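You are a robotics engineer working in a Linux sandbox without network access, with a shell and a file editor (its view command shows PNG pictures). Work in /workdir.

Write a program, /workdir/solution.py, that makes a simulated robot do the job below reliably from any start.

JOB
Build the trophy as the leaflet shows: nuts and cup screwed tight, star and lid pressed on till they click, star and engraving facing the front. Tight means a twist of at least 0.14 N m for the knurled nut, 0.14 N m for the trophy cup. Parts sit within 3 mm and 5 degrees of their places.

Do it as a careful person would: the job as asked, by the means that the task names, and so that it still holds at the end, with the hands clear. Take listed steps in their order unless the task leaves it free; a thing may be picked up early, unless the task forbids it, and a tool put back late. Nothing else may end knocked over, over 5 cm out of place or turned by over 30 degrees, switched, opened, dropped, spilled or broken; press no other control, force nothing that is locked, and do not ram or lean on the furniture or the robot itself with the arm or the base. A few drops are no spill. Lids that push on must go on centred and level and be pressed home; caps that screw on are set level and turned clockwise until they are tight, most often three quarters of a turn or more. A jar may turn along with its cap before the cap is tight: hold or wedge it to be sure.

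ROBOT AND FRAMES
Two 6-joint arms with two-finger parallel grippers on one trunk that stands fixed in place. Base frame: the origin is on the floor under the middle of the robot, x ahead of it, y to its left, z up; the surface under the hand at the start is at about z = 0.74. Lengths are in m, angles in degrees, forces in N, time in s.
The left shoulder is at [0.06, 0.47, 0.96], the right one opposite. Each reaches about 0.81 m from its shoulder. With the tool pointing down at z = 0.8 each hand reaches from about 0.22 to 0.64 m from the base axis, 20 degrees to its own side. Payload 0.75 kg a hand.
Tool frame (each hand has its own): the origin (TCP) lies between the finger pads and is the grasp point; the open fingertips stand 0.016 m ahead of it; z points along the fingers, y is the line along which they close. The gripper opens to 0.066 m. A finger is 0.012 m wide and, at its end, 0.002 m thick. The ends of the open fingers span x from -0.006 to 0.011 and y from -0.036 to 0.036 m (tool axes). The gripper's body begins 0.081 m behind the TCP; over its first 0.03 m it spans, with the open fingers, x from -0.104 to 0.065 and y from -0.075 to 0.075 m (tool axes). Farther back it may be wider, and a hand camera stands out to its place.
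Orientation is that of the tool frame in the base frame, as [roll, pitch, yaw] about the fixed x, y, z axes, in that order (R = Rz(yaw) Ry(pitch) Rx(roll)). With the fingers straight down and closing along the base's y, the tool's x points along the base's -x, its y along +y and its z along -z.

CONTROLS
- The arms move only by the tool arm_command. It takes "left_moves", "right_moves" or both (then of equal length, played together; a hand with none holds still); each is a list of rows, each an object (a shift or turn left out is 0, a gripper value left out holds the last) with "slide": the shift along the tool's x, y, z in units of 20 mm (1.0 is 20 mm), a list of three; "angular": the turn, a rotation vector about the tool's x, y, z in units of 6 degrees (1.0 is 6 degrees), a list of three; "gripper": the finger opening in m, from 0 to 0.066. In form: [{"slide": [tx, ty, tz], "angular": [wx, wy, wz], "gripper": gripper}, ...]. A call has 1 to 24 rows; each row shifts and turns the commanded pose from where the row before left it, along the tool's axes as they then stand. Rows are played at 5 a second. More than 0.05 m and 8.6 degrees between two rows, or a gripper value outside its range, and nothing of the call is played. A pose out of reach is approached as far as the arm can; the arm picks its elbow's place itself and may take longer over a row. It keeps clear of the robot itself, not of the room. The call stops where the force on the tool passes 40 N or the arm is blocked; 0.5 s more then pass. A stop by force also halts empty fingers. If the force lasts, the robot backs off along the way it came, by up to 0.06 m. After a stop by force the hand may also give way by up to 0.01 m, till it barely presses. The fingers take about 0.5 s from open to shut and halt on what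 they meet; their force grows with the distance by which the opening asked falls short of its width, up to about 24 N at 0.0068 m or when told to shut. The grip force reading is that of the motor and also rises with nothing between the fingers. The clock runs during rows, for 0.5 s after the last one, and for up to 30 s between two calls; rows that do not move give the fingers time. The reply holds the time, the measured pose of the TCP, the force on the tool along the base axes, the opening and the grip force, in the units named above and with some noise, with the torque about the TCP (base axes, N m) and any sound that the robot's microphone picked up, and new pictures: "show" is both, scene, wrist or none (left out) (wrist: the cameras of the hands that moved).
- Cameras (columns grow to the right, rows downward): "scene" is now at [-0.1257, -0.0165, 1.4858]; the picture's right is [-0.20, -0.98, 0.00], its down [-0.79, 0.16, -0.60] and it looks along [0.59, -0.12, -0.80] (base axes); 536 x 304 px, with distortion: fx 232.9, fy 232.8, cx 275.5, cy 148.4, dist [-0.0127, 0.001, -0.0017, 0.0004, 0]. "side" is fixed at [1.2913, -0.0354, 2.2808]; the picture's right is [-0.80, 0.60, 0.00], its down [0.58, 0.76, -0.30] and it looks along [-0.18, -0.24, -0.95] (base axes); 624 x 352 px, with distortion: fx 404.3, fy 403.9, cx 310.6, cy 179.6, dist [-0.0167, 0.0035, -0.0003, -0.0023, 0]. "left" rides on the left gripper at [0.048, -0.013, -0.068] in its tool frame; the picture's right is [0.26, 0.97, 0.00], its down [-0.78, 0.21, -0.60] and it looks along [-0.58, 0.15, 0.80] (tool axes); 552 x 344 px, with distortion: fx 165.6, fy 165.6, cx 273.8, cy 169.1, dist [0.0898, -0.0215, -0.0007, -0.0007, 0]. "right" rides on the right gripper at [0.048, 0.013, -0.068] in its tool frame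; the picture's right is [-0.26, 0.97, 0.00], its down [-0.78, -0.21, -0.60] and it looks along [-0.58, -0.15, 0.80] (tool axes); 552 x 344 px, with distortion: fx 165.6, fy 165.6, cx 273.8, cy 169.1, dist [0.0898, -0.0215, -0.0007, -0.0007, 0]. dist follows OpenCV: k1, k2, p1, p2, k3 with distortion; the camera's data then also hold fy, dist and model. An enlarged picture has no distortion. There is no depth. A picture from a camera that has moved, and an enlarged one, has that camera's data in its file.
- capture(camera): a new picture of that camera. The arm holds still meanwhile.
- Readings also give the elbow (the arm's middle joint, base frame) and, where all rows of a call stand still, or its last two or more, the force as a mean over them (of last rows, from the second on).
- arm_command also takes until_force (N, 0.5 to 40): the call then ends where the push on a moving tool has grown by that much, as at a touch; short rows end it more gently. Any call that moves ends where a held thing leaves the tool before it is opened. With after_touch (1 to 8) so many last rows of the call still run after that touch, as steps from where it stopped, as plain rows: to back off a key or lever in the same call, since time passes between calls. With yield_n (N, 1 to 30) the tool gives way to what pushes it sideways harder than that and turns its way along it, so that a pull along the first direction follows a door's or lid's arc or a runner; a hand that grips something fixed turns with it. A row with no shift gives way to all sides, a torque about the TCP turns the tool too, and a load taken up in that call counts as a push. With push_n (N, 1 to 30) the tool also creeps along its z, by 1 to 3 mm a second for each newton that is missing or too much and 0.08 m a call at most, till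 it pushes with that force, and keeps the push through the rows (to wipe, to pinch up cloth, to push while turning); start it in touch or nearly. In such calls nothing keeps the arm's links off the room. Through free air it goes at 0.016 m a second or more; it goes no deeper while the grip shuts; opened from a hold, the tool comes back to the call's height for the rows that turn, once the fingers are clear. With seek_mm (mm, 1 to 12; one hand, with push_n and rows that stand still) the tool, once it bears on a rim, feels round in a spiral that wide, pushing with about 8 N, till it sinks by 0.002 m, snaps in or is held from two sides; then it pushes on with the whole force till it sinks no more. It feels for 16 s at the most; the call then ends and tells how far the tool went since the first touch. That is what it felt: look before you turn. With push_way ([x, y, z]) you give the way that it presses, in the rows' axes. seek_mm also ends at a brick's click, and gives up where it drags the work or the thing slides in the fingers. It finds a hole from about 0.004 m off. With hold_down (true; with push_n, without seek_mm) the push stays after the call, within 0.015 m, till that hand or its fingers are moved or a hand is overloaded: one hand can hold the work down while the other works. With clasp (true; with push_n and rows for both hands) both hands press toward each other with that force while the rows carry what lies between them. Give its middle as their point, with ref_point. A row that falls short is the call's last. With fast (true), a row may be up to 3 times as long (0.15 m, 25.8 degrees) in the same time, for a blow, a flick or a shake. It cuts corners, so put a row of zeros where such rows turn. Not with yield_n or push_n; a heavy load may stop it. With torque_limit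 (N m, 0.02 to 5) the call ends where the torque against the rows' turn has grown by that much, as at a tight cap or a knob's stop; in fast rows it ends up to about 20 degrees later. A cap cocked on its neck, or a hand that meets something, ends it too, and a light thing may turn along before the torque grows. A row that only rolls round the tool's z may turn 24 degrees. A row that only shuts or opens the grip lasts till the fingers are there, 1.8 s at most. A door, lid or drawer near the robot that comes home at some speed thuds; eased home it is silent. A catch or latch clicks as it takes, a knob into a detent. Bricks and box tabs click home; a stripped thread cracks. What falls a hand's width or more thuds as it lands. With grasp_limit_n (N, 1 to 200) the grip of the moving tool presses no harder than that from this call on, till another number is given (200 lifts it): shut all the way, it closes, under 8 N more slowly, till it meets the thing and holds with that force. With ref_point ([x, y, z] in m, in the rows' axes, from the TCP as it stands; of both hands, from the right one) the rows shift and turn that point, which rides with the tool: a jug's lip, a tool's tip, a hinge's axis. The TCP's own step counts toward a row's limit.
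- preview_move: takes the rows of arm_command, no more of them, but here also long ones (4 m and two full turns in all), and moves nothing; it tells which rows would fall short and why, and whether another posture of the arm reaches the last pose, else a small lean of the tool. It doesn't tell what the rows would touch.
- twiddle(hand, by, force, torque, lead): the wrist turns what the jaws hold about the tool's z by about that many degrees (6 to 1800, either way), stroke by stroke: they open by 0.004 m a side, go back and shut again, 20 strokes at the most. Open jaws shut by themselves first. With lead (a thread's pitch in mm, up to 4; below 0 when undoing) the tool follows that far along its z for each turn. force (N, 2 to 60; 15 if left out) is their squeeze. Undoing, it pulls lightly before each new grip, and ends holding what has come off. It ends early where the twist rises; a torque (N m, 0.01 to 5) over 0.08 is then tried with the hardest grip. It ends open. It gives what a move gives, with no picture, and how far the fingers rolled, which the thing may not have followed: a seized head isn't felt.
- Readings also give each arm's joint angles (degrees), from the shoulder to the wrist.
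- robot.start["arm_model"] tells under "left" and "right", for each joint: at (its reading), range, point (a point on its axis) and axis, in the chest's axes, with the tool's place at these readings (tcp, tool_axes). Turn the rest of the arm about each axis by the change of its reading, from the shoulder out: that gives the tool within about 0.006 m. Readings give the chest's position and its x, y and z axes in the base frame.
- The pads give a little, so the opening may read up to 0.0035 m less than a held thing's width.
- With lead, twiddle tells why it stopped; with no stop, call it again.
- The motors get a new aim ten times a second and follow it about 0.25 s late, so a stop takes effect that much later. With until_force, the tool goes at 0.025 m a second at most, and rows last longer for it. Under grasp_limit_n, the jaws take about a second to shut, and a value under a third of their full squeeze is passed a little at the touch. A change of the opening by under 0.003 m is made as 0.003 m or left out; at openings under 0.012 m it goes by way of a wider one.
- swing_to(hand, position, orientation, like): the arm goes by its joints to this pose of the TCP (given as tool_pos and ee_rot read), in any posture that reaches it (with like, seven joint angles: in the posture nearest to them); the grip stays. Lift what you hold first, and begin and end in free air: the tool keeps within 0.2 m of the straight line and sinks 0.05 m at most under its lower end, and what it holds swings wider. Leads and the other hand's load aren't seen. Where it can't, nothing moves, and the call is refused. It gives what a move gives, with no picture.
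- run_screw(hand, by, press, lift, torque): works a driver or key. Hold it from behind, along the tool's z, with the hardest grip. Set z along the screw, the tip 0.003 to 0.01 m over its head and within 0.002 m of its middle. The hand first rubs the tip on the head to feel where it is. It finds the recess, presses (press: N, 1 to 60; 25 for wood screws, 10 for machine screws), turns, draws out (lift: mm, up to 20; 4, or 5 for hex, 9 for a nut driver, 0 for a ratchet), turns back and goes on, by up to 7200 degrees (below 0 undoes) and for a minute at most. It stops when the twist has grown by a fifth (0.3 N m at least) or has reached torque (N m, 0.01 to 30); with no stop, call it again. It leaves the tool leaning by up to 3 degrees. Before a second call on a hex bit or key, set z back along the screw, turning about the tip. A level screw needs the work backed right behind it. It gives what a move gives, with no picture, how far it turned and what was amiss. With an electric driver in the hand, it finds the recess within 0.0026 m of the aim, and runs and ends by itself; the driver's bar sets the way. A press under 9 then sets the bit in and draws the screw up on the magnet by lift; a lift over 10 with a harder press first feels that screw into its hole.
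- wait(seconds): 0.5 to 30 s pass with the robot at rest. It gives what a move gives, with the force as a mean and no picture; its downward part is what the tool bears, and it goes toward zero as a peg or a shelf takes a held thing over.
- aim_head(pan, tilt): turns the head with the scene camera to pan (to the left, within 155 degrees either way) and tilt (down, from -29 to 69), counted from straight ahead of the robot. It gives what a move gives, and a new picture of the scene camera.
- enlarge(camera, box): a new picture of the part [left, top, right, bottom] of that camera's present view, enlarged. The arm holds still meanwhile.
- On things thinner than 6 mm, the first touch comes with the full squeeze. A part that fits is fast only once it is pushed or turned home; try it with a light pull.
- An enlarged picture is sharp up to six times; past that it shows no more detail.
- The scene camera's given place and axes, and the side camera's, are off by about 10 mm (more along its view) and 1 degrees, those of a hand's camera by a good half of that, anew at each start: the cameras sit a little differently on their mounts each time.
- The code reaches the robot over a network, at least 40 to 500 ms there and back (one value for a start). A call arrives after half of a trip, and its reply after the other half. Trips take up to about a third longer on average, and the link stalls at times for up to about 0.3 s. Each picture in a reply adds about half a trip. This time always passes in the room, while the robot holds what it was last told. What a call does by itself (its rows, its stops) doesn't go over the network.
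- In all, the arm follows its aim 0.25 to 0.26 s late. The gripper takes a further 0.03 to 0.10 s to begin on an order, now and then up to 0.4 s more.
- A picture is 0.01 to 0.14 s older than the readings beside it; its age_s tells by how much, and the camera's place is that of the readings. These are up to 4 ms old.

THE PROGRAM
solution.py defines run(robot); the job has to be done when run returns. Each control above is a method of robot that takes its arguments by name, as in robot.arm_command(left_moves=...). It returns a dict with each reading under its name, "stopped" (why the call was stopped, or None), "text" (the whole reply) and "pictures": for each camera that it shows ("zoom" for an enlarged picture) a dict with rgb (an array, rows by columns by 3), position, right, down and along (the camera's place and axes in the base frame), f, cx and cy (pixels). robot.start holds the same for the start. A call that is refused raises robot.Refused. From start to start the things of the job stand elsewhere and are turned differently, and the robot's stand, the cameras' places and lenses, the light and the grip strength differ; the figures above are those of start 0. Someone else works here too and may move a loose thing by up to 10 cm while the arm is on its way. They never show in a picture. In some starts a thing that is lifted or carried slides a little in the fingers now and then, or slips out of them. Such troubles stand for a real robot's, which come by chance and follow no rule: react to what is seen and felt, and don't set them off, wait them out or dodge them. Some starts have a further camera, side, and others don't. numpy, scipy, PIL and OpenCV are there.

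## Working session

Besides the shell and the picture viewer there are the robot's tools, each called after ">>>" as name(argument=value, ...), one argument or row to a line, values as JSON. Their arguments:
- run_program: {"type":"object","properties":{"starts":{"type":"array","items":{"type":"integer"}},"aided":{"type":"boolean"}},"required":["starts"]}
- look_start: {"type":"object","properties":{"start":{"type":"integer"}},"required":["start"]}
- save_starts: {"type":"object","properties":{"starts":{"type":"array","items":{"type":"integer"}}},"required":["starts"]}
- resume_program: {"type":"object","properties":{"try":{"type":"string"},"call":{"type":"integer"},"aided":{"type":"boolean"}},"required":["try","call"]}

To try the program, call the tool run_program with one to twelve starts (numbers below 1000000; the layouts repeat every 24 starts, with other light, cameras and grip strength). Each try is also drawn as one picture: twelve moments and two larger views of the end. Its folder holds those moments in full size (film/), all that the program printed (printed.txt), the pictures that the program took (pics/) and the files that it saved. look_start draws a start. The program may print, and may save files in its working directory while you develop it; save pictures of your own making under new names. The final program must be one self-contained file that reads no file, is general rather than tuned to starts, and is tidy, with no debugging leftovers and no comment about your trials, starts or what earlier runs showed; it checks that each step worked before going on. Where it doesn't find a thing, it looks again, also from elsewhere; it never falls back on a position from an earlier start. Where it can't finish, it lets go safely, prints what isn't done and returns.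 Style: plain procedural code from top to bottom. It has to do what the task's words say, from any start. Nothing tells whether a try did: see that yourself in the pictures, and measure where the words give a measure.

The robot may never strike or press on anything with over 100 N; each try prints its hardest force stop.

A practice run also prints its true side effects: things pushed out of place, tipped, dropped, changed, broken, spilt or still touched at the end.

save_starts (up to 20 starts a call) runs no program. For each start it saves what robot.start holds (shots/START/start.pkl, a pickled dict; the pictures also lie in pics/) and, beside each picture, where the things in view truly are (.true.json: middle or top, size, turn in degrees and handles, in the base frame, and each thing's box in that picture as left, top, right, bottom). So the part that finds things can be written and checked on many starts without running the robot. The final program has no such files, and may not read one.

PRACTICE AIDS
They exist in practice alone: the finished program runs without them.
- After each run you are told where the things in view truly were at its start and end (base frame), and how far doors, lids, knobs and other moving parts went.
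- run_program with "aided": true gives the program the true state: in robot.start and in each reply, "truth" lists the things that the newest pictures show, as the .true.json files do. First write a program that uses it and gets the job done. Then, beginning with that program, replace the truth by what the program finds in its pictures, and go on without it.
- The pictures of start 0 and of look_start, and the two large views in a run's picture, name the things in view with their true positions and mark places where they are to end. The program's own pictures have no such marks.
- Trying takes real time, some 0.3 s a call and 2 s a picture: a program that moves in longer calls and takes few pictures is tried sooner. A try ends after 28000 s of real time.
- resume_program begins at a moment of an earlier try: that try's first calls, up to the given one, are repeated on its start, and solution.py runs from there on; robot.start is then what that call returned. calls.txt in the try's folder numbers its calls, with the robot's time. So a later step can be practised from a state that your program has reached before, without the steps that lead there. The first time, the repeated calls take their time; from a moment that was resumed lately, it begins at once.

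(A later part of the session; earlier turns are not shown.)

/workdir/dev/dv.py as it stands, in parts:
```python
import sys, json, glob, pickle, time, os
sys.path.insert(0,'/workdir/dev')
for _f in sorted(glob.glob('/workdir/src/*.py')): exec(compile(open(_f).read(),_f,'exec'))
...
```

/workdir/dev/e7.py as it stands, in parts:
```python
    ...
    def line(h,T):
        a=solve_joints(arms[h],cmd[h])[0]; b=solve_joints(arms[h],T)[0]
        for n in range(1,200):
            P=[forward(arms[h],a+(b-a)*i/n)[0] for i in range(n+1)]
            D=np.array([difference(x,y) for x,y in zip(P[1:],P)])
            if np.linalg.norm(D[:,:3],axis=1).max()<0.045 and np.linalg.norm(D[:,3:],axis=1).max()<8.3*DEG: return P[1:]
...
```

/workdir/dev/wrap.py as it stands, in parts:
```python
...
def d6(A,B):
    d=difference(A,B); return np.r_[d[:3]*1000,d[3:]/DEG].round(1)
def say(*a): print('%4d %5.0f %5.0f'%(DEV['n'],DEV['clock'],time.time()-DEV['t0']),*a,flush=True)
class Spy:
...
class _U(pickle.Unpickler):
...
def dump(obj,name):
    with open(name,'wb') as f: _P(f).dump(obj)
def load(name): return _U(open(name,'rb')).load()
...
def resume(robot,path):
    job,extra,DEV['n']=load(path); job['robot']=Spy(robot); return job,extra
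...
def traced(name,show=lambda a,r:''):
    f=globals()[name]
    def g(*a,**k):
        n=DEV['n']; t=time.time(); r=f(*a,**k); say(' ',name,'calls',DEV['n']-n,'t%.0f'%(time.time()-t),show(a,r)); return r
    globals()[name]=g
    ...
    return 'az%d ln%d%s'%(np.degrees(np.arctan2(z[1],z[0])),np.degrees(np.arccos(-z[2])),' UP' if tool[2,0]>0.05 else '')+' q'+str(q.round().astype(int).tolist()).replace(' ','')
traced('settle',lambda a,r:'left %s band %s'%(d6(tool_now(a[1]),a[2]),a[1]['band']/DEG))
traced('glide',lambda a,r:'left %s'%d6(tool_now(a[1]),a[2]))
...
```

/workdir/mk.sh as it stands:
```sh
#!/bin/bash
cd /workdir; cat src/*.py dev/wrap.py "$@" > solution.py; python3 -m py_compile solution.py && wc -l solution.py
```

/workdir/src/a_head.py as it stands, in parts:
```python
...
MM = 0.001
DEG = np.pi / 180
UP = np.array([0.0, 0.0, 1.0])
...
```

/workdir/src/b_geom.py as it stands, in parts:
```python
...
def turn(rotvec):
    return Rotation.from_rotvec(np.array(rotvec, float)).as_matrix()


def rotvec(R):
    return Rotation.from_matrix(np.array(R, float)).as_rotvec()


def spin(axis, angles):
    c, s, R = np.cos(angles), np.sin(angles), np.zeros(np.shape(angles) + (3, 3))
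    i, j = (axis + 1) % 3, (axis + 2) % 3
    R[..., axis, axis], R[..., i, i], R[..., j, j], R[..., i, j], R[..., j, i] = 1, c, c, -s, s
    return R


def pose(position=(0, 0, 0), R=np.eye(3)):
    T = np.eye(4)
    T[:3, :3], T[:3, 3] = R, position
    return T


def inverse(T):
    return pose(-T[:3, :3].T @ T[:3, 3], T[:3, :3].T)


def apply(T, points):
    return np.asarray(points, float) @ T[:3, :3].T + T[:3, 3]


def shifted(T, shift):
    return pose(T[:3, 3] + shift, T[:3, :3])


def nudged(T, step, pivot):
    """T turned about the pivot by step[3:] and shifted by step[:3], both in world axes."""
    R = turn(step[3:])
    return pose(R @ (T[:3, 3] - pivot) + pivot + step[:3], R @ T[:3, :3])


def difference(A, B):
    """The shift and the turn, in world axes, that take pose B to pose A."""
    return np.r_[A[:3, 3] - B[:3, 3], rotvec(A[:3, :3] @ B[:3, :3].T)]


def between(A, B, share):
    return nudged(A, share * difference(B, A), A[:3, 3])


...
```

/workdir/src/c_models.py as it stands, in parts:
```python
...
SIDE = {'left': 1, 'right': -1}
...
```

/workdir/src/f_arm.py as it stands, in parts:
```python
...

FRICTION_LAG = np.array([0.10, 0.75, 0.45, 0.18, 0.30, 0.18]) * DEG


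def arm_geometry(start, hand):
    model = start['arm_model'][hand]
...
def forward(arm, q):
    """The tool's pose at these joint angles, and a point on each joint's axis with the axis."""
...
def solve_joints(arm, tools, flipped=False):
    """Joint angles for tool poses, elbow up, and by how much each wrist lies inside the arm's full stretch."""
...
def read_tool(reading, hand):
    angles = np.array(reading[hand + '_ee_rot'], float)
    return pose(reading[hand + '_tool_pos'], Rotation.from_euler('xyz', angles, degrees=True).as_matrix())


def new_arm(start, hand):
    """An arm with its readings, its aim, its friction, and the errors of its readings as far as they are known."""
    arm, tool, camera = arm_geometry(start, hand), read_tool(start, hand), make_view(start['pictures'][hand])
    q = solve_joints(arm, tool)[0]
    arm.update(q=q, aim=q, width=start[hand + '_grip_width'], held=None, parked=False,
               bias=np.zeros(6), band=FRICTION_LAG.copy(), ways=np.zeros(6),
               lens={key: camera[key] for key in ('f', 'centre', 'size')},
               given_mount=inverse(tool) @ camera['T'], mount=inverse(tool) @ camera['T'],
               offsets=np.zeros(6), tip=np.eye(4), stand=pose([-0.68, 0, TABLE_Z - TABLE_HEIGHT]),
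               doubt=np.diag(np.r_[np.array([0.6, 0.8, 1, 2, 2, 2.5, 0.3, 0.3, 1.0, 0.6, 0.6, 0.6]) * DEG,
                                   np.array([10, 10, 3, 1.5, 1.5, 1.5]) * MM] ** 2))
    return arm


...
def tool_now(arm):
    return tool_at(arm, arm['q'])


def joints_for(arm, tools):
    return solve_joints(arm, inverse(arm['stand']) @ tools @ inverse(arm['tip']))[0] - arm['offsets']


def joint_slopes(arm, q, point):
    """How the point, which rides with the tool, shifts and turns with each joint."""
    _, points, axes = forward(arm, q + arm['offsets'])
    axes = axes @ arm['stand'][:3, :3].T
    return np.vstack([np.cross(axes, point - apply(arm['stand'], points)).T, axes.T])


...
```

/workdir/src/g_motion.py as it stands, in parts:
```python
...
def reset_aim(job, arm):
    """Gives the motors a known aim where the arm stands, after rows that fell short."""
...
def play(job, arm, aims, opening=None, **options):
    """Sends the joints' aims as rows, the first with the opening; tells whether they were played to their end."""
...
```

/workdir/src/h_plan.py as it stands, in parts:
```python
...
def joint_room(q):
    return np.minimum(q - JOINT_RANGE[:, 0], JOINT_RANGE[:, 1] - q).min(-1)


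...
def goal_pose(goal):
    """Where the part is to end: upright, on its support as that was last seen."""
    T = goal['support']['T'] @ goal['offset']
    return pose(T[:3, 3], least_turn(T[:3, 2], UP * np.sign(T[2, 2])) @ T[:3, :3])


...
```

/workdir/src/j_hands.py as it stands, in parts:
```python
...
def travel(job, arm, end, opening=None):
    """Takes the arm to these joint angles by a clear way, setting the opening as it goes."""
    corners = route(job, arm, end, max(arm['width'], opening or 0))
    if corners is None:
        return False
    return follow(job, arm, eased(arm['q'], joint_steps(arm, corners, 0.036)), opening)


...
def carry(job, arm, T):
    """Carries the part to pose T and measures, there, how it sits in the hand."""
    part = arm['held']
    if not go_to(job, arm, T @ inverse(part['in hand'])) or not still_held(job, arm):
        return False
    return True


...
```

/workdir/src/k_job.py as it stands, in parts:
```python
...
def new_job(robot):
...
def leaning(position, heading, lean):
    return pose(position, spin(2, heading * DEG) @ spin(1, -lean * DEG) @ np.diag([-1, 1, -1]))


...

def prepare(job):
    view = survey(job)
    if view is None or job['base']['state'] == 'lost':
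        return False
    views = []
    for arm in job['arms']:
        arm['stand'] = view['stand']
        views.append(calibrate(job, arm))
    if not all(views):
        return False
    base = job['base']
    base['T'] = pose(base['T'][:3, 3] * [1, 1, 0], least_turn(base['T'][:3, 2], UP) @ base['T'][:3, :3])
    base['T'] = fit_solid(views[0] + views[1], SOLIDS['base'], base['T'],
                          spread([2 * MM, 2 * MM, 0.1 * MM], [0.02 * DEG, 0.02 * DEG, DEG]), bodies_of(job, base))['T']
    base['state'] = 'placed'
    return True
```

```bash
cd /workdir
cat > dev/x3.py <<'E'
@guarded
def run(robot):
    robot=Spy(robot); job=new_job(robot); out=[]; rng=np.random.default_rng(int(robot.start['left_tool_pos'][0]*1e4))
    for arm in job['arms']: reset_aim(job,arm)
    def rest(arm): play(job,arm,[solve_joints(arm,pose([0.28,0.52*SIDE[arm['hand']],1.05],np.diag([-1,1,-1])))[0]])
    for arm in job['arms']: rest(arm)
    for arm in job['arms']:
        s=SIDE[arm['hand']]
        for k in range(11):
            while True:
                T=leaning([rng.uniform(.33,.6),s*rng.uniform(-.05,.4),rng.uniform(.95,1.)],rng.uniform(-100,100),rng.uniform(0,55))
                if rng.random()<.3: T=T@pose(R=spin(2,np.pi))
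                q=solve_joints(arm,T)[0]
                if joint_room(q)>8*DEG and all(forward(arm,arm['aim']+(q-arm['aim'])*a)[0][2,3]>.93 for a in np.linspace(0,1,9)): break
            play(job,arm,[q])
            for _ in range(3):
                way=rng.choice([-1,1],6) if _==0 else -way
                q=arm['aim']+way*np.array([1.5,3.2 if _ else 1.6,2.5,3,2.5,3])*DEG*(1 if _ else .5)*(1.3 if _ else 1); q0=arm['q']
                play(job,arm,[arm['aim']+(q-arm['aim'])*a for a in (.4,.7,.9,1,1,1,1)])
                if _: out.append((arm['hand'],q0,arm['q'],arm['aim'],way,arm['wrench']))
        rest(arm)
    pickle.dump(out,open('lags.pkl','wb'))
E
./mk.sh dev/x3.py
```

```text
1679 solution.py
```

>>> run_program(
  starts=[2,9,14],
)

```text
start 2: the program ran to its end; ended at 245 s after 95 calls; force stops 0; side effects: none; picture: runs/019_start2/film.png
truly, at the start (base frame, m): wide column foot middle [0.485, 0.141, 0.758], turned -177.0 degrees; tall column middle [0.564, -0.138, 0.787], turned -19.0 degrees; wide column foot middle [0.653, -0.117, 0.758], turned 136.0 degrees; tall column middle [0.371, 0.02, 0.775], turned 55.0 degrees; upper deck middle [0.64, 0.275, 0.799], turned -90.0 degrees; small riser middle [0.354, -0.313, 0.747], turned 4.0 degrees; short column middle [0.43, -0.186, 0.768], turned 136.0 degrees; flat collar middle [0.437, -0.425, 0.756], turned -36.0 degrees; engraved plate middle [0.545, 0.285, 0.768], turned -90.0 degrees; knurled nut middle [0.443, 0.202, 0.758], turned -22.0 degrees; knurled nut middle [0.45, -0.265, 0.758], turned -90.0 degrees; star ornament middle [0.352, 0.231, 0.749], turned -128.0 degrees; trophy cup middle [0.625, -0.238, 0.776], turned -163.0 degrees; trophy lid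 middle [0.645, -0.325, 0.771], turned -90.0 degrees; trophy base middle [0.51, -0.015, 0.821], turned -90.0 degrees
truly, at the end (base frame, m): wide column foot middle [0.485, 0.141, 0.758], turned -177.0 degrees; tall column middle [0.564, -0.138, 0.787], turned -19.0 degrees; wide column foot middle [0.653, -0.117, 0.758], turned 136.0 degrees; tall column middle [0.371, 0.02, 0.775], turned 55.0 degrees; upper deck middle [0.64, 0.275, 0.799], turned -90.0 degrees; small riser middle [0.354, -0.313, 0.747], turned 4.0 degrees; short column middle [0.43, -0.186, 0.768], turned 136.0 degrees; flat collar middle [0.437, -0.425, 0.756], turned -36.0 degrees; engraved plate middle [0.545, 0.285, 0.768], turned -90.0 degrees; knurled nut middle [0.443, 0.202, 0.758], turned -22.0 degrees; knurled nut middle [0.45, -0.265, 0.758], turned -90.0 degrees; star ornament middle [0.352, 0.231, 0.749], turned -128.0 degrees; trophy cup middle [0.625, -0.238, 0.776], turned -163.0 degrees; trophy lid middle [0.645, -0.325, 0.771], turned -90.0 degrees
  95   245   236 end

start 9: the program ran to its end; ended at 237 s after 94 calls; force stops 0; side effects: none; picture: runs/019_start9/film.png
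truly, at the start (base frame, m): wide column foot middle [0.448, -0.038, 0.758], turned -70.0 degrees; tall column middle [0.447, 0.266, 0.787], turned -65.0 degrees; wide column foot middle [0.554, -0.15, 0.758], turned -167.0 degrees; tall column middle [0.653, 0.164, 0.787], turned 117.0 degrees; upper deck middle [0.69, 0.325, 0.799], turned -90.0 degrees; small riser middle [0.529, -0.302, 0.759], turned -159.0 degrees; short column middle [0.486, -0.357, 0.768], turned -89.0 degrees; flat collar middle [0.634, -0.39, 0.756], turned -2.0 degrees; engraved plate middle [0.595, 0.335, 0.768], turned -90.0 degrees; knurled nut middle [0.5, 0.285, 0.758], turned -90.0 degrees; knurled nut middle [0.5, -0.215, 0.758], turned -90.0 degrees; star ornament middle [0.415, 0.067, 0.755], turned -93.0 degrees; trophy cup middle [0.695, -0.165, 0.785], turned -90.0 degrees; trophy lid middle [0.685, -0.252, 0.771], turned 147.0 degrees; trophy base middle [0.56, 0.035, 0.821], turned -90.0 degrees
truly, at the end (base frame, m): wide column foot middle [0.448, -0.038, 0.758], turned -70.0 degrees; tall column middle [0.447, 0.266, 0.787], turned -65.0 degrees; wide column foot middle [0.554, -0.15, 0.758], turned -167.0 degrees; tall column middle [0.653, 0.164, 0.787], turned 117.0 degrees; upper deck middle [0.69, 0.325, 0.799], turned -90.0 degrees; small riser middle [0.529, -0.302, 0.759], turned -159.0 degrees; short column middle [0.486, -0.357, 0.768], turned -89.0 degrees; flat collar middle [0.634, -0.39, 0.756], turned -2.0 degrees; engraved plate middle [0.595, 0.335, 0.768], turned -90.0 degrees; knurled nut middle [0.5, 0.285, 0.758], turned -90.0 degrees; knurled nut middle [0.5, -0.215, 0.758], turned -90.0 degrees; star ornament middle [0.415, 0.067, 0.755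], turned -93.0 degrees; trophy cup middle [0.695, -0.165, 0.785], turned -90.0 degrees; trophy lid middle [0.685, -0.252, 0.771], turned 147.0 degrees
  94   236   228 end

start 14: the program ran to its end; ended at 232 s after 95 calls; force stops 0; side effects: none; picture: runs/019_start14/film.png
truly, at the start (base frame, m): wide column foot middle [0.33, 0.079, 0.746], turned -160.0 degrees; tall column middle [0.632, 0.037, 0.787], turned 151.0 degrees; wide column foot middle [0.554, -0.342, 0.758], turned 28.0 degrees; tall column middle [0.398, -0.014, 0.787], turned -64.0 degrees; upper deck middle [0.64, 0.375, 0.799], turned -90.0 degrees; small riser middle [0.626, -0.312, 0.759], turned 50.0 degrees; short column middle [0.415, -0.304, 0.768], turned 100.0 degrees; flat collar middle [0.542, -0.103, 0.756], turned -125.0 degrees; engraved plate middle [0.545, 0.385, 0.768], turned -90.0 degrees; knurled nut middle [0.459, 0.276, 0.758], turned 26.0 degrees; knurled nut middle [0.45, -0.165, 0.758], turned -90.0 degrees; star ornament middle [0.514, 0.446, 0.761], turned 85.0 degrees; trophy cup middle [0.645, -0.115, 0.785], turned -90.0 degrees; trophy lid middle [0.645, -0.225, 0.771], turned -90.0 degrees; trophy base middle [0.51, 0.085, 0.821], turned -90.0 degrees; red job board middle [0.655, 0.085, 0.75], turned -90.0 degrees
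truly, at the end (base frame, m): wide column foot middle [0.33, 0.079, 0.746], turned -160.0 degrees; tall column middle [0.632, 0.037, 0.787], turned 151.0 degrees; wide column foot middle [0.554, -0.342, 0.758], turned 28.0 degrees; tall column middle [0.398, -0.014, 0.787], turned -64.0 degrees; upper deck middle [0.64, 0.375, 0.799], turned -90.0 degrees; small riser middle [0.626, -0.312, 0.759], turned 50.0 degrees; short column middle [0.415, -0.304, 0.768], turned 100.0 degrees; flat collar middle [0.542, -0.103, 0.756], turned -125.0 degrees; engraved plate middle [0.545, 0.385, 0.768], turned -90.0 degrees; knurled nut middle [0.459, 0.276, 0.758], turned 26.0 degrees; knurled nut middle [0.45, -0.165, 0.758], turned -90.0 degrees; star ornament middle [0.514, 0.446, 0.761], turned 85.0 degrees; trophy cup middle [0.645, -0.115, 0.785], turned -90.0 degrees; trophy lid middle [0.645, -0.225, 0.771], turned -90.0 degrees
truly, parts that move: pick-up locker 9 door turns from 0 (shut) to 100 (open) degrees: 0 at the start, 0 to 0 on the way, 0 at the end
  95   232   229 end
```

```bash
cd /workdir && cat > /tmp/a.py <<'E'
import sys,re; sys.path.insert(0,'/workdir/dev')
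from dv import *
start=pickle.load(open('shots/2/start.pkl','rb')); arms={h:new_arm(start,h) for h in SIDE}
def G(a,q):
    T,P,A=forward(a,q); z=T[:3,2]
    masses=[((P[1]+P[2])/2,.8,1),((P[2]+P[3])/2,.75,2),(P[3]+z*.075,.85,5)]
    return np.array([sum(m*9.8*np.cross(c-P[j],-UP)@A[j] for c,m,last in masses if j<=last) for j in range(6)])
for s in (2,9,14):
  D=pickle.load(open(f'runs/019_start{s}/lags.pkl','rb'))
  for h in SIDE:
    d=[x for x in D if x[0]==h]; g=np.array([G(arms[h],x[2]) for x in d]); lag=np.array([x[3]-x[2] for x in d])/DEG; w=np.array([x[4] for x in d]); mv=np.array([x[2]-x[1] for x in d])/DEG
    txt=[]
    for j in range(6):
        ok=mv[:,j]*w[:,j]>.1
        X=np.c_[np.ones(len(d)),w[:,j]]
        if j in(1,2,3,4): X=np.c_[X,g[:,j]-(g[:,j].mean() if j<3 else 0)]
        if j in(1,2): X=np.c_[X,w[:,j]*(g[:,j]-g[:,j].mean())]
        c=np.linalg.lstsq(X[ok],lag[ok,j],rcond=None)[0]; txt.append('%s r%.2f'%(str(c.round(2)).replace('  ',' '),(lag[ok,j]-X[ok]@c).std()))
    print(s,h[0],' | '.join(txt),'G',g.mean(0)[1:3],g.std(0)[1:5])
E
python3 /tmp/a.py
```

```text
2 l [0.01 0.12] r0.11 | [-1.37 1.06 -0.19 0.1 ] r0.18 | [-0.3  0.35 -0.35 0.19] r0.34 | [-0.02 0.11 -0.72] r0.13 | [0.05 0.15 0.08] r0.26 | [-0.01 0.11] r0.18 G [6.71 3.5 ] [1.76 0.25 0.22 0.14]
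2 r [-0.01 0.11] r0.09 | [-1.38 0.95 -0.19 0.09] r0.14 | [-0.27 0.27 0.31 -0.01] r0.24 | [ 0.02 0.16 -0.59] r0.13 | [-0.06 0.19 -0.45] r0.19 | [-0.03 0.1 ] r0.20 G [6.79 3.45] [1.43 0.16 0.23 0.14]
9 l [-0.05 0.13] r0.09 | [-1.27 1.04 -0.16 0.09] r0.17 | [-0.46 0.35 -0.43 -0.14] r0.33 | [ 0.  0.09 -0.61] r0.18 | [ 0.07 0.2 -0.05] r0.24 | [0.01 0.11] r0.26 G [6.45 3.48] [1.73 0.27 0.2  0.18]
9 r [0.09 0.11] r0.16 | [-1.17 1.01 -0.16 0.1 ] r0.11 | [-0.46 0.41 -0.12 -0.3 ] r0.20 | [-0.06 0.12 -0.68] r0.22 | [ 0.06 0.26 -0.62] r0.18 | [0.09 0.08] r0.24 G [6.02 3.59] [1.64 0.19 0.22 0.17]
14 l [-0.01 0.17] r0.11 | [-1.15 1.06 -0.15 0.07] r0.23 | [-0.51 0.29 0.14 -0.44] r0.44 | [-0.03 0.07 -1.29] r0.22 | [-0.  0.27 -0.64] r0.25 | [-0.08 0.18] r0.26 G [6.63 3.56] [1.77 0.16 0.19 0.14]
14 r [-0.05 0.12] r0.11 | [-1.2  0.96 -0.15 0.1 ] r0.14 | [-0.38 0.49 -0.32 -0.32] r0.21 | [ 0.09 0.16 -0.65] r0.13 | [-0.04 0.26 -0.22] r0.19 | [-0.13 0.07] r0.21 G [6.22 3.46] [1.13 0.16 0.26 0.11]
```

```bash
cd /workdir && cat > src/g_motion.py <<'E'
# ---------------------------------------------------------------- moving
# Each joint trails its aim: it sags under the arm's weight, and friction holds it back whichever way it goes.
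# The aims run ahead by that much, and moves that touch nothing trim the estimate.

GIVE = np.array([0.30, 0.18, 0.12, 0.70, 0.45, 2.0]) * DEG
FRICTION = np.array([0.12, 0.42, 0.35, 0.12, 0.22, 0.10]) * DEG
LEAST_STEP = np.array([0.03, 0.05, 0.06, 0.10, 0.08, 0.15]) * DEG


def lags(arm, q):
    """The aim less the angle for each joint, as it moves backward (first row) and forward (second row)."""
    tool, points, axes = forward(arm, q)
    middles = np.array([points[1:3].mean(0), points[2:4].mean(0), points[3] + 0.075 * tool[:3, 2]])
    weights = np.array([7.8, 7.4, 8.3]) * (np.arange(6)[:, None] <= [1, 2, 5])
    load = np.einsum('jm,jmk,jk->j', weights, np.cross(UP, middles - points[:, None]), axes)
    band = FRICTION + np.eye(6)[1] * 0.09 * DEG * abs(load[1])
    return np.array([-band, band]) - GIVE * load + arm['trim']


def joint_steps(arm, corners, pace, swing=7 * DEG):
    """Joint angles along a line through the corners, so close that the tool moves by the pace at the most."""
    path = []
    for a, b in zip(corners, corners[1:]):
        tools = [forward(arm, a + (b - a) * share)[0] for share in np.linspace(0, 1, 9)]
        moves = np.array([difference(after, before) for before, after in zip(tools, tools[1:])])
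        count = 8 * max(np.linalg.norm(moves[:, :3], axis=1).max() / pace,
                        np.linalg.norm(moves[:, 3:], axis=1).max() / swing, np.abs(b - a).max() / (120 * DEG))
        path += [a + (b - a) * share for share in np.linspace(0, 1, int(count) + 2)[1:]]
    return path


def take_reading(job, arm, reply):
    hand = arm['hand']
    arm['q'], arm['width'] = solve_joints(arm, read_tool(reply, hand))[0], reply[hand + '_grip_width']
    arm['wrench'] = np.r_[reply[hand + '_ft_force'], reply[hand + '_ft_torque']]
    job['clicks'] += 'click' in reply['text']


def reset_aim(job, arm):
    """Gives the motors a known aim, at which the arm stays where it is."""
    arm['aim'] = arm['q'] + lags(arm, arm['q']).mean(0)
    tool, like = forward(arm, arm['aim'])[0], np.insert(arm['aim'] * arm['signs'], 2, 0) / DEG
    angles = Rotation.from_matrix(tool[:3, :3]).as_euler('xyz', degrees=True)
    try:
        take_reading(job, arm, job['robot'].swing_to(hand=arm['hand'], position=tool[:3, 3].tolist(),
                                                     orientation=angles.tolist(), like=like.tolist()))
    except job['robot'].Refused:
        arm['aim'] = arm['q']


def play(job, arm, aims, opening=None, **options):
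    """Sends the joints' aims as rows, the first with the opening; tells whether they were played to their end."""
    aims = [arm['aim']] + joint_steps(arm, [arm['aim']] + aims, 0.047, 8.3 * DEG)
    tools = [forward(arm, aim)[0] for aim in aims]
    steps = [inverse(before) @ after for before, after in zip(tools, tools[1:])]
    rows = [{'slide': (step[:3, 3] / 0.02).tolist(), 'angular': (rotvec(step[:3, :3]) / (6 * DEG)).tolist()}
            for step in steps]
    if opening is not None:
        rows[0]['gripper'] = float(opening)
    arm['aim'], arm['parked'] = aims[-1], False
    for first in range(0, len(rows), 24):
        reply = job['robot'].arm_command(**{arm['hand'] + '_moves': rows[first:first + 24]}, **options)
        take_reading(job, arm, reply)
        if reply['stopped'] or 'out of reach' in reply['text']:
            reset_aim(job, arm)
            return False
    return True


def set_grip(job, arm, opening, **options):
    reply = job['robot'].arm_command(**{arm['hand'] + '_moves': [{'gripper': float(opening)}]}, **options)
    take_reading(job, arm, reply)
    if reply['stopped']:
        reset_aim(job, arm)
    return arm['width']


def follow(job, arm, path, opening=None, free=True, push=np.zeros(6), **options):
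    """Takes the joints through the path while they push with the given torques; free says that nothing touches."""
    wanted, ways, aim, aims = arm['q'], np.zeros(6), arm['aim'], []
    for q in path:
        moving = np.abs(q - wanted) > LEAST_STEP
        wanted, ways = np.where(moving, q, wanted), np.where(moving, np.sign(q - wanted), ways)
        back, ahead = lags(arm, wanted)
        inset = np.minimum((ahead - back) / 2, 0.4 * DEG)
        leads = np.where(ways == 0, np.sign(push), ways)
        aim = np.select([leads < 0, leads > 0], [wanted + back, wanted + ahead],
                        np.clip(aim, wanted + back + inset, wanted + ahead - inset))
        aims.append(aim + GIVE * push)
    played = play(job, arm, aims, opening, **options)
    if played and free:
        shares = np.array([np.select([ways == way, ways == -way], [0.6, 0.3]) for way in (-1, 1)])
        arm['trim'] = (arm['trim'] + shares * (wanted - arm['q'])).clip(-0.7 * DEG, 0.7 * DEG)
    return played


def eased(start, path):
    """The path with its last step slowed down and a moment of rest after it."""
    last = ([start] + path)[-2]
    return path[:-1] + [last + (path[-1] - last) * share for share in (0.65, 0.9, 1, 1)]


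def glide(job, arm, tool, pace=8 * MM, free=True, opening=None):
    """Moves the tool along a straight line."""
    start = tool_now(arm)
    count = int(np.linalg.norm(difference(tool, start) * np.r_[1, 1, 1, 0.15, 0.15, 0.15]) / pace) + 1
    path = [joints_for(arm, between(start, tool, share)) for share in np.linspace(0, 1, count + 1)[1:]]
    return follow(job, arm, eased(arm['q'], path), opening, free)


def miss_at(arm, tool, spot):
    """What is still missing to the tool's pose, as a shift of the spot (given in the tool's frame) and a turn."""
    return difference(tool @ pose(spot), tool_now(arm) @ pose(spot))


def steer(job, arm, tool, spot, tolerances, free=True, push=np.zeros(6)):
    """One short step toward the pose. Shoulder and elbow, which stick, are left at rest if the others can do it."""
    slopes = joint_slopes(arm, arm['q'], apply(tool_now(arm), spot))
    scaled, miss, options = slopes / tolerances[:, None], miss_at(arm, tool, spot) / tolerances, []
    for shoulder, elbow in product((0, 1), (0, 1)):
        used = scaled * [1, shoulder, elbow, 1, 1, 1]
        step = np.linalg.solve(used.T @ used + np.eye(6) / (6 * DEG) ** 2, used.T @ miss)
        options.append((np.sum((used @ step - miss) ** 2) + 0.6 * shoulder + elbow, step))
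    q = arm['q'] + min(options, key=lambda option: option[0])[1]
    return follow(job, arm, [q, q], None, free, slopes.T @ push)


def tolerance(level, height, angle):
    return np.array([level * MM, level * MM, height * MM, angle * DEG, angle * DEG, angle * DEG])


def settle(job, arm, tool, spot, tolerances, tries=6, free=True):
    """Steers the tool to the pose by its readings; tells whether the spot and the turn came within the tolerances."""
    for _ in range(tries):
        if np.all(np.abs(miss_at(arm, tool, spot)) < tolerances):
            return True
        if np.abs(miss_at(arm, tool, spot)[:3]).max() > 0.03 or not steer(job, arm, tool, spot, tolerances, free):
            return False
    return np.all(np.abs(miss_at(arm, tool, spot)) < tolerances)


E
python3 - <<'E'
s=open('src/f_arm.py').read()
s=s.replace("""FRICTION_LAG = np.array([0.10, 0.75, 0.45, 0.18, 0.30, 0.18]) * DEG


""","")
s=s.replace("""held=None, parked=False,
               bias=np.zeros(6), band=FRICTION_LAG.copy(), ways=np.zeros(6),
""","""held=None, parked=False, trim=np.zeros((2, 6)),
""")
open('src/f_arm.py','w').write(s)
s=open('src/j_hands.py').read()
s=s.replace("""        return False
    return follow(job, arm, eased(arm['q'], joint_steps(arm, corners, 0.036)), opening)""","""        return False
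    arm['trim'] = arm['trim'] / 2
    return follow(job, arm, eased(arm['q'], joint_steps(arm, corners, 0.036)) + [end], opening)""")
open('src/j_hands.py','w').write(s)
s=open('src/k_job.py').read()
s=s.replace("""def prepare(job):
""","""def prepare(job):
    for arm in job['arms']:
        reset_aim(job, arm)
""")
open('src/k_job.py','w').write(s)
s=open('dev/wrap.py').read()
s=s.replace("""traced('settle',lambda a,r:'left %s band %s'%(d6(tool_now(a[1]),a[2]),a[1]['band']/DEG))""","""traced('settle',lambda a,r:'%s left %s'%(r,d6(tool_now(a[1])@pose(a[3]),a[2]@pose(a[3]))))""")
open('dev/wrap.py','w').write(s)
E
cat > dev/x3.py <<'E'
@guarded
def run(robot):
    job,m=resume(robot,'/workdir/runs/013_start2/state_0054_lifted.pkl'); arm=m['arm']
    for a in job['arms']: a['trim']=np.zeros((2,6)); reset_aim(job,a)
    goal=m['goal']
    carry(job,arm,shifted(goal_pose(goal)@m['turn'],50*MM*UP))
    T0=tool_now(arm); rng=np.random.default_rng(0); spot=m['part']['in hand'][:3,3]
    for k in range(9):
        tool=nudged(T0,np.r_[rng.normal(0,2,3)*MM,rng.normal(0,1,3)*DEG],T0[:3,3]); out=[]
        for i in range(3):
            steer(job,arm,tool,spot,tolerance(.6,2.5,1.3)); out.append((-miss_at(arm,tool,spot)[:3]/MM).round(1))
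        out.append((miss_at(arm,tool,spot)[3:]/DEG).round(1)); out.append('|')
        for i in range(4):
            tool=shifted(tool,-2.5*MM*UP); steer(job,arm,tool,spot,tolerance(.6,1.5,1.3),False); out.append((-miss_at(arm,tool,spot)[:3]/MM).round(1))
        say(*out)
        glide(job,arm,shifted(T0,8*MM*UP))
    print(arm['trim']/DEG)
E
./mk.sh dev/x3.py
```

```text
1697 solution.py
```

>>> resume_program(
  try="013_start2",
  call=54,
)

```text
start 2: the program ran to its end; ended at 214 s after 76 calls; force stops 0; side effects: tr star is still touched; picture: runs/020_start2/film.png
truly, at the start (base frame, m): wide column foot middle [0.485, 0.141, 0.758], turned -177.0 degrees; tall column middle [0.564, -0.138, 0.787], turned -19.0 degrees; wide column foot middle [0.653, -0.117, 0.758], turned 136.0 degrees; tall column middle [0.371, 0.02, 0.775], turned 55.0 degrees; upper deck middle [0.64, 0.275, 0.799], turned -90.0 degrees; small riser middle [0.354, -0.313, 0.747], turned 4.0 degrees; short column middle [0.43, -0.186, 0.768], turned 136.0 degrees; flat collar middle [0.437, -0.425, 0.756], turned -36.0 degrees; engraved plate middle [0.545, 0.285, 0.768], turned -90.0 degrees; knurled nut middle [0.443, 0.202, 0.758], turned -22.0 degrees; knurled nut middle [0.45, -0.265, 0.758], turned -90.0 degrees; star ornament middle [0.352, 0.231, 0.749], turned -128.0 degrees; trophy cup middle [0.625, -0.238, 0.776], turned -163.0 degrees; trophy lid middle [0.645, -0.325, 0.771], turned -90.0 degrees; trophy base middle [0.51, -0.015, 0.821], turned -90.0 degrees
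truly, at the end (base frame, m): wide column foot middle [0.485, 0.141, 0.758], turned -177.0 degrees; tall column middle [0.564, -0.138, 0.787], turned -19.0 degrees; wide column foot middle [0.653, -0.117, 0.758], turned 136.0 degrees; tall column middle [0.371, 0.02, 0.775], turned 55.0 degrees; upper deck middle [0.64, 0.275, 0.799], turned -90.0 degrees; small riser middle [0.354, -0.313, 0.747], turned 4.0 degrees; short column middle [0.43, -0.186, 0.768], turned 136.0 degrees; flat collar middle [0.437, -0.425, 0.756], turned -36.0 degrees; engraved plate middle [0.545, 0.285, 0.768], turned -90.0 degrees; knurled nut middle [0.443, 0.202, 0.758], turned -22.0 degrees; knurled nut middle [0.45, -0.265, 0.758], turned -90.0 degrees; star ornament middle [0.52, -0.015, 0.87], turned 94.0 degrees; trophy cup middle [0.625, -0.238, 0.776], turned -163.0 degrees; trophy lid middle [0.645, -0.325, 0.771], turned -90.0 degrees; trophy base middle [0.51, -0.015, 0.821], turned -90.0 degrees; red job board middle [0.655, -0.015, 0.75], turned -90.0 degrees
  58   116    25   travel calls 2 t19 left True left [ 0.3  0.9  0.4 -0.3 -0.1  0.4]
  65   125    39 [-0.1  0.4  0.4] [-0.4 -0.2  0.1] [ 0.3  0.6 -0.4] [ 0.3 -0.2  0.1] | [-1.4 -0.3 -0.5] [-0.3  0.1 -0.6] [ 0.3 -0.3  1.6] [ 0.2 -0.2  1.2]
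  66   127    42   glide calls 1 t3 left [-0.7  0.3 -1.3 -0.1  0.   0.1]
  73   136    56 [-0.1  0.9 -3. ] [ 0.5 -1.1 -0.7] [-0.  -0.5 -1.2] [-0.2 -0.  -0.4] | [-0.6  0.2  0.4] [ 0.3 -0.7  2.2] [ 0.  -0.5  2.1] [-0.1 -0.4  1.6]
  74   138    60   glide calls 1 t3 left [-0.9 -0.5  0.2  0.6 -0.2 -0. ]
  81   146    74 [-0.6  0.3  0.7] [-0.6 -0.3  1.3] [-0.7 -0.3  1.9] [ 0.3 -0.7  0.4] | [ 0.2 -0.3  0.9] [ 0.3  0.1 -1. ] [-1.3  0.7 -1. ] [-0.2 -0.7 -0.7]
  82   149    78   glide calls 1 t3 left [-0.4  0.3 -1.  -0.1  0.3  0.1]
  89   157    92 [-0.1 -0.7 -3.7] [ 1.3 -1.1  1.1] [ 0.1 -0.7 -0.7] [-0.2 -0.1 -0.4] | [ 0.3 -1.3  0.6] [ 2.1 -2.5  6.1] [-0.  -0.7  4.4] [ 0.2 -1.7  3.5]
  90   159    95   glide calls 1 t3 left [-0.2 -2.6  1.5 -0.2 -0.3 -0. ]
  97   168   110 [ 0.3 -2.4  6.9] [0.1 1.1 0.6] [-0.2 -0.1 -0.5] [ 0.2 -0.2  0.1] | [-0.8  1.  -0.9] [-1.2  0.4 -1.7] [-1.   1.1 -2.6] [ 1.3  1.4 -1.3]
  98   170   113   glide calls 1 t3 left [ 0.5  1.2 -1.6  0.4  0.6  0.3]
 105   179   128 [-0.4  1.1  1.2] [-0.8  0.8 -2.6] [-1.5  1.2 -2.3] [0.5 0.1 0.6] | [-0.1  1.9 -0.7] [ 0.2  2.9 -6. ] [ 0.1  1.8 -2.5] [ 1.1  1.8 -2.7]
 106   181   131   glide calls 1 t3 left [-0.   2.  -3.3  0.5  0.3  0.2]
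 113   190   146 [ 0.   1.9 -5.3] [ 0.4 -0.  -1.5] [ 0.3 -0.1 -1.6] [-0.1  0.7  0.2] | [0.9 0.5 0.6] [ 1.  -0.5  1.1] [ 0.1 -0.2  0.2] [-0.   0.9  0.5]
 114   192   149   glide calls 1 t3 left [-0.7  0.2  0.8  0.  -0.4  0.3]
 121   201   164 [1.4 1.4 0.3] [-1.9 -2.  -0.9] [ 0.   0.8 -1.5] [0.2 0.1 0.1] | [-0.5  0.5  0. ] [-0.4 -0.7  1.2] [-0.6  0.3 -0.9] [-0.2 -1.3  1.2]
 122   203   167   glide calls 1 t3 left [-1.4  1.1  0.1 -0.4  0.3  0.3]
 129   212   183 [0.4 0.8 1.3] [-0.2 -0.3  0.5] [-0.2  0.2  0.3] [ 0.  -0.4  0.4] | [-0.7 -0.9  3. ] [-1.8  0.8 -2.7] [-1.  -1.2 -0.3] [-0.6  1.6 -1.1]
 130   214   186   glide calls 1 t3 left [-0.9 -2.2  2.1 -0.1 -0.6  0.1]
[[ 0.16 -0.21  0.45  0.23 -0.31  0.23]
 [ 0.14 -0.04  0.14 -0.13 -0.44  0.03]]
 130   214   186 end
```

```bash
cd /workdir && cut -c1-200 runs/020_start2/printed.txt | head -12
```

```text
  58   116    25   travel calls 2 t19 left True left [ 0.3  0.9  0.4 -0.3 -0.1  0.4]
  65   125    39 [-0.1  0.4  0.4] [-0.4 -0.2  0.1] [ 0.3  0.6 -0.4] [ 0.3 -0.2  0.1] | [-1.4 -0.3 -0.5] [-0.3  0.1 -0.6] [ 0.3 -0.3  1.6] [ 0.2 -0.2  1.2]
  66   127    42   glide calls 1 t3 left [-0.7  0.3 -1.3 -0.1  0.   0.1]
  73   136    56 [-0.1  0.9 -3. ] [ 0.5 -1.1 -0.7] [-0.  -0.5 -1.2] [-0.2 -0.  -0.4] | [-0.6  0.2  0.4] [ 0.3 -0.7  2.2] [ 0.  -0.5  2.1] [-0.1 -0.4  1.6]
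  74   138    60   glide calls 1 t3 left [-0.9 -0.5  0.2  0.6 -0.2 -0. ]
  81   146    74 [-0.6  0.3  0.7] [-0.6 -0.3  1.3] [-0.7 -0.3  1.9] [ 0.3 -0.7  0.4] | [ 0.2 -0.3  0.9] [ 0.3  0.1 -1. ] [-1.3  0.7 -1. ] [-0.2 -0.7 -0.7]
  82   149    78   glide calls 1 t3 left [-0.4  0.3 -1.  -0.1  0.3  0.1]
  89   157    92 [-0.1 -0.7 -3.7] [ 1.3 -1.1  1.1] [ 0.1 -0.7 -0.7] [-0.2 -0.1 -0.4] | [ 0.3 -1.3  0.6] [ 2.1 -2.5  6.1] [-0.  -0.7  4.4] [ 0.2 -1.7  3.5]
  90   159    95   glide calls 1 t3 left [-0.2 -2.6  1.5 -0.2 -0.3 -0. ]
  97   168   110 [ 0.3 -2.4  6.9] [0.1 1.1 0.6] [-0.2 -0.1 -0.5] [ 0.2 -0.2  0.1] | [-0.8  1.  -0.9] [-1.2  0.4 -1.7] [-1.   1.1 -2.6] [ 1.3  1.4 -1.3]
  98   170   113   glide calls 1 t3 left [ 0.5  1.2 -1.6  0.4  0.6  0.3]
 105   179   128 [-0.4  1.1  1.2] [-0.8  0.8 -2.6] [-1.5  1.2 -2.3] [0.5 0.1 0.6] | [-0.1  1.9 -0.7] [ 0.2  2.9 -6. ] [ 0.1  1.8 -2.5] [ 1.1  1.8 -2.7]
```

```bash
cd /workdir && cat > /tmp/ik.py <<'E'
import sys,re; sys.path.insert(0,'/workdir/dev')
from dv import *
start=pickle.load(open('shots/2/start.pkl','rb')); a=new_arm(start,'left')
def data(run):
    L=pickle.load(open(f'runs/{run}/calls.pkl','rb')); out=[]; T=None
    for n,name,kw,r in L:
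        if name=='swing_to' and kw['hand']=='left':
            T=pose(kw['position'],Rotation.from_euler('xyz',kw['orientation'],degrees=True).as_matrix()); continue
        if 'left_moves' in kw and T is not None:
            aims=[]
            for row in kw['left_moves']:
                T=T@pose(np.array(row.get('slide',[0,0,0]))*.02,turn(np.array(row.get('angular',[0,0,0]))*6*DEG)); aims.append(solve_joints(a,T)[0])
            out.append((n,np.array(aims),np.array(r['left_joint angles'])[[0,1,3,4,5,6]]*a['signs']*DEG,solve_joints(a,read_tool(r,'left'))[0]))
    return out
if __name__=='__main__':
  D=data('020_start2'); q=D[5][3]; T,P,A=forward(a,q); J=np.vstack([np.cross(A,T[:3,3]-P).T,A.T])
  for w in (.1,.3,1):
    U,S,V=np.linalg.svd(J*np.array([1,1,1,w,w,w])[:,None]); print(w,S.round(3),V[-1],(J@V[-1]*DEG*[1e3,1e3,1e3,1/DEG,1/DEG,1/DEG]).round(2))
  for (n0,a0,j0,q0),(n,aims,j,q) in list(zip(D[1:],D[2:]))[20:52]:
    print(n,len(aims),'daim',(aims[-1]-a0[-1])/DEG,'dq',(j-j0)/DEG,'q-aim',((j-aims[-1])/DEG).round(1))
E
python3 /tmp/ik.py
```

```text
0.1 [0.81 0.69 0.19 0.14 0.06 0.03] [ 0.   -0.05  0.26  0.66 -0.12 -0.69] [-0.05  0.09 -0.04 -0.15 -0.19 -0.08]
0.3 [0.91 0.78 0.41 0.24 0.16 0.06] [-0.    0.13 -0.41 -0.6   0.12  0.67] [ 0.35 -0.59  0.22  0.1   0.12  0.05]
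1 [1.75 1.61 1.14 0.36 0.24 0.09] [ 0.   -0.25  0.59  0.48 -0.09 -0.59] [-0.77  1.26 -0.33 -0.02 -0.02 -0.01]
79 2 daim [-0.02  0.31 -0.02  0.47  0.03 -0.58] dq [-0.1  0.6  0.   0.9  0.2 -1.1] q-aim [ 0.   0.7  0.3 -0.3 -0.1 -0.1]
80 2 daim [ 0.36 -0.27 -0.07 -0.77 -0.82  0.44] dq [ 0.   0.   0.  -1.3 -0.1  0.9] q-aim [-0.3  0.9  0.4 -0.8  0.6  0.4]
81 2 daim [-0.21  0.85 -0.08  1.11  0.47 -0.95] dq [ 0.   0.4 -0.1  1.7 -0.3 -1.5] q-aim [-0.1  0.5  0.4 -0.2 -0.2 -0.2]
82 6 daim [ 0.36 -3.91 -2.13 -5.45  1.3   6.67] dq [ 0.3 -1.6 -1.7 -5.4  1.3  6.8] q-aim [-0.2  2.8  0.8 -0.1 -0.2 -0. ]
83 2 daim [-0.24  3.33  0.38  1.96  0.55 -0.9 ] dq [-0.1  1.6 -0.6  1.2  0.7 -0.4] q-aim [-0.   1.1 -0.2 -0.9 -0.   0.5]
84 2 daim [-0.27 -0.15 -0.64  0.73  1.08 -0.64] dq [-0.2  0.1 -0.6  0.4  1.1 -0.2] q-aim [ 0.   1.3 -0.1 -1.2  0.   0.9]
85 2 daim [-0.04 -0.   -0.56 -1.63  0.26  1.43] dq [ 0.   0.  -0.1 -1.   0.   0.9] q-aim [ 0.1  1.3  0.3 -0.6 -0.3  0.4]
86 2 daim [ 0.39 -0.   -0.09 -0.78 -0.86  0.71] dq [ 0.2  0.   0.  -0.4 -0.7  0.4] q-aim [-0.1  1.3  0.4 -0.2 -0.1  0.1]
87 2 daim [-0.31  0.81  0.09  1.42  0.56 -1.32] dq [ 0.   0.   0.   1.5  0.1 -1.6] q-aim [ 0.2  0.5  0.3 -0.1 -0.6 -0.2]
88 2 daim [-0.05  0.35 -0.1  -0.16  0.13 -0.1 ] dq [-0.2  0.3  0.1 -0.3  0.7  0. ] q-aim [ 0.   0.5  0.5 -0.3  0.  -0.1]
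89 2 daim [ 0.27  0.25  0.07  0.56 -0.66 -0.69] dq [ 0.1  0.4  0.   0.4 -0.6 -0.5] q-aim [-0.1  0.6  0.4 -0.5  0.1  0.1]
90 5 daim [ 0.22 -4.78  1.41 -1.39 -1.36  1.05] dq [ 0.  -2.1  0.5 -1.4 -0.9  1.2] q-aim [-0.4  3.3 -0.5 -0.5  0.5  0.2]
91 2 daim [ 0.21  3.46 -0.59  1.53 -0.12 -2.32] dq [ 0.1  0.6  0.3  2.4 -0.2 -3.4] q-aim [-0.5  0.4  0.4  0.4  0.4 -0.9]
92 2 daim [ 0.05  0.32  0.19 -0.15  0.26 -0.04] dq [ 0.3  0.3  0.5 -0.1 -0.2  0. ] q-aim [-0.2  0.4  0.7  0.5 -0.  -0.8]
93 2 daim [ 0.09 -0.52  0.58  0.41 -0.91 -0.39] dq [ 0.   0.   0.1  0.2 -0.6 -0.1] q-aim [-0.3  0.9  0.3  0.3  0.3 -0.5]
94 2 daim [ 0.17  0.   -0.   -0.8  -0.54  0.74] dq [ 0.2  0.   0.  -1.3 -0.5  1.3] q-aim [-0.3  0.9  0.3 -0.2  0.3  0. ]
95 2 daim [-0.42  0.88  0.13  1.7   0.7  -1.54] dq [-0.2  0.4  0.   0.9  0.2 -1.1] q-aim [-0.   0.5  0.1 -1.  -0.2  0.5]
96 2 daim [ 0.13  0.33 -0.05  0.38 -0.22 -0.5 ] dq [ 0.   0.4  0.   0.4  0.  -0.4] q-aim [-0.2  0.5  0.2 -1.   0.   0.6]
97 2 daim [ 0.31 -0.31 -0.03 -0.5  -0.7   0.37] dq [ 0.4  0.1  0.   0.1 -0.7  0.2] q-aim [-0.1  0.9  0.2 -0.4  0.   0.4]
98 6 daim [-0.68 -4.05 -0.67 -3.38  1.87  4.53] dq [-0.5 -1.9 -0.6 -4.   1.9  4.9] q-aim [ 0.1  3.1  0.3 -1.   0.1  0.8]
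99 2 daim [-0.32  3.37  0.2   0.42  0.31 -0.51] dq [-0.3  0.4  0.7  2.1  0.  -2.1] q-aim [ 0.1  0.1  0.8  0.6 -0.2 -0.8]
100 2 daim [ 0.52 -0.57  0.89  0.82 -1.29 -0.62] dq [ 0.2  0.   0.5  0.2 -1.  -0.1] q-aim [-0.2  0.7  0.4  0.   0.1 -0.3]
101 2 daim [-0.42  0.    0.36  0.82  0.62 -1.36] dq [-0.2  0.   0.2  0.6  0.4 -1.3] q-aim [ 0.   0.7  0.2 -0.2 -0.2 -0.3]
102 2 daim [ 0.52  0.    0.18  0.15 -1.09 -0.12] dq [ 0.2  0.   0.1  0.1 -0.4  0.2] q-aim [-0.3  0.7  0.1 -0.2  0.5  0.1]
103 2 daim [-0.63  1.38 -1.61 -0.81  1.79  0.62] dq [-0.1  1.4 -1.1 -0.6  1.   0.4] q-aim [ 0.2  0.7  0.6 -0.  -0.3 -0.1]
104 2 daim [-0.09 -0.03  0.7   1.61  0.06 -1.48] dq [-0.2  0.   0.2  1.5  0.2 -1.3] q-aim [ 0.1  0.7  0.1 -0.1 -0.1  0. ]
105 2 daim [ 0.45  0.    0.17  0.02 -0.91 -0.16] dq [ 0.3  0.   0.2  0.  -1.   0. ] q-aim [-0.   0.7  0.2 -0.2 -0.2  0.2]
106 6 daim [-0.07 -4.11 -0.7  -2.54  0.6   3.04] dq [ 0.1 -1.7 -0.5 -3.2  0.8  3.5] q-aim [ 0.1  3.2  0.4 -0.8 -0.   0.6]
107 2 daim [-0.8   4.25 -1.47  0.45  2.57  0.02] dq [-0.7  1.8 -1.3  1.   2.3 -0.7] q-aim [ 0.2  0.7  0.5 -0.3 -0.3 -0.1]
108 2 daim [-0.28 -0.25  0.46  1.74  0.58 -1.65] dq [-0.3  0.  -0.1  1.6  0.6 -1.3] q-aim [ 0.2  1.  -0.  -0.4 -0.3  0.3]
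109 2 daim [-0.07 -0.   -0.07  0.09  0.22 -0.25] dq [0.  0.1 0.  0.  0.  0. ] q-aim [ 0.3  1.1  0.1 -0.5 -0.5  0.5]
110 2 daim [ 0.5  -0.   -0.03 -0.2  -0.75  0.05] dq [ 0.1  0.   0.   0.  -0.1 -0.4] q-aim [-0.1  1.1  0.1 -0.3  0.2  0.1]
```

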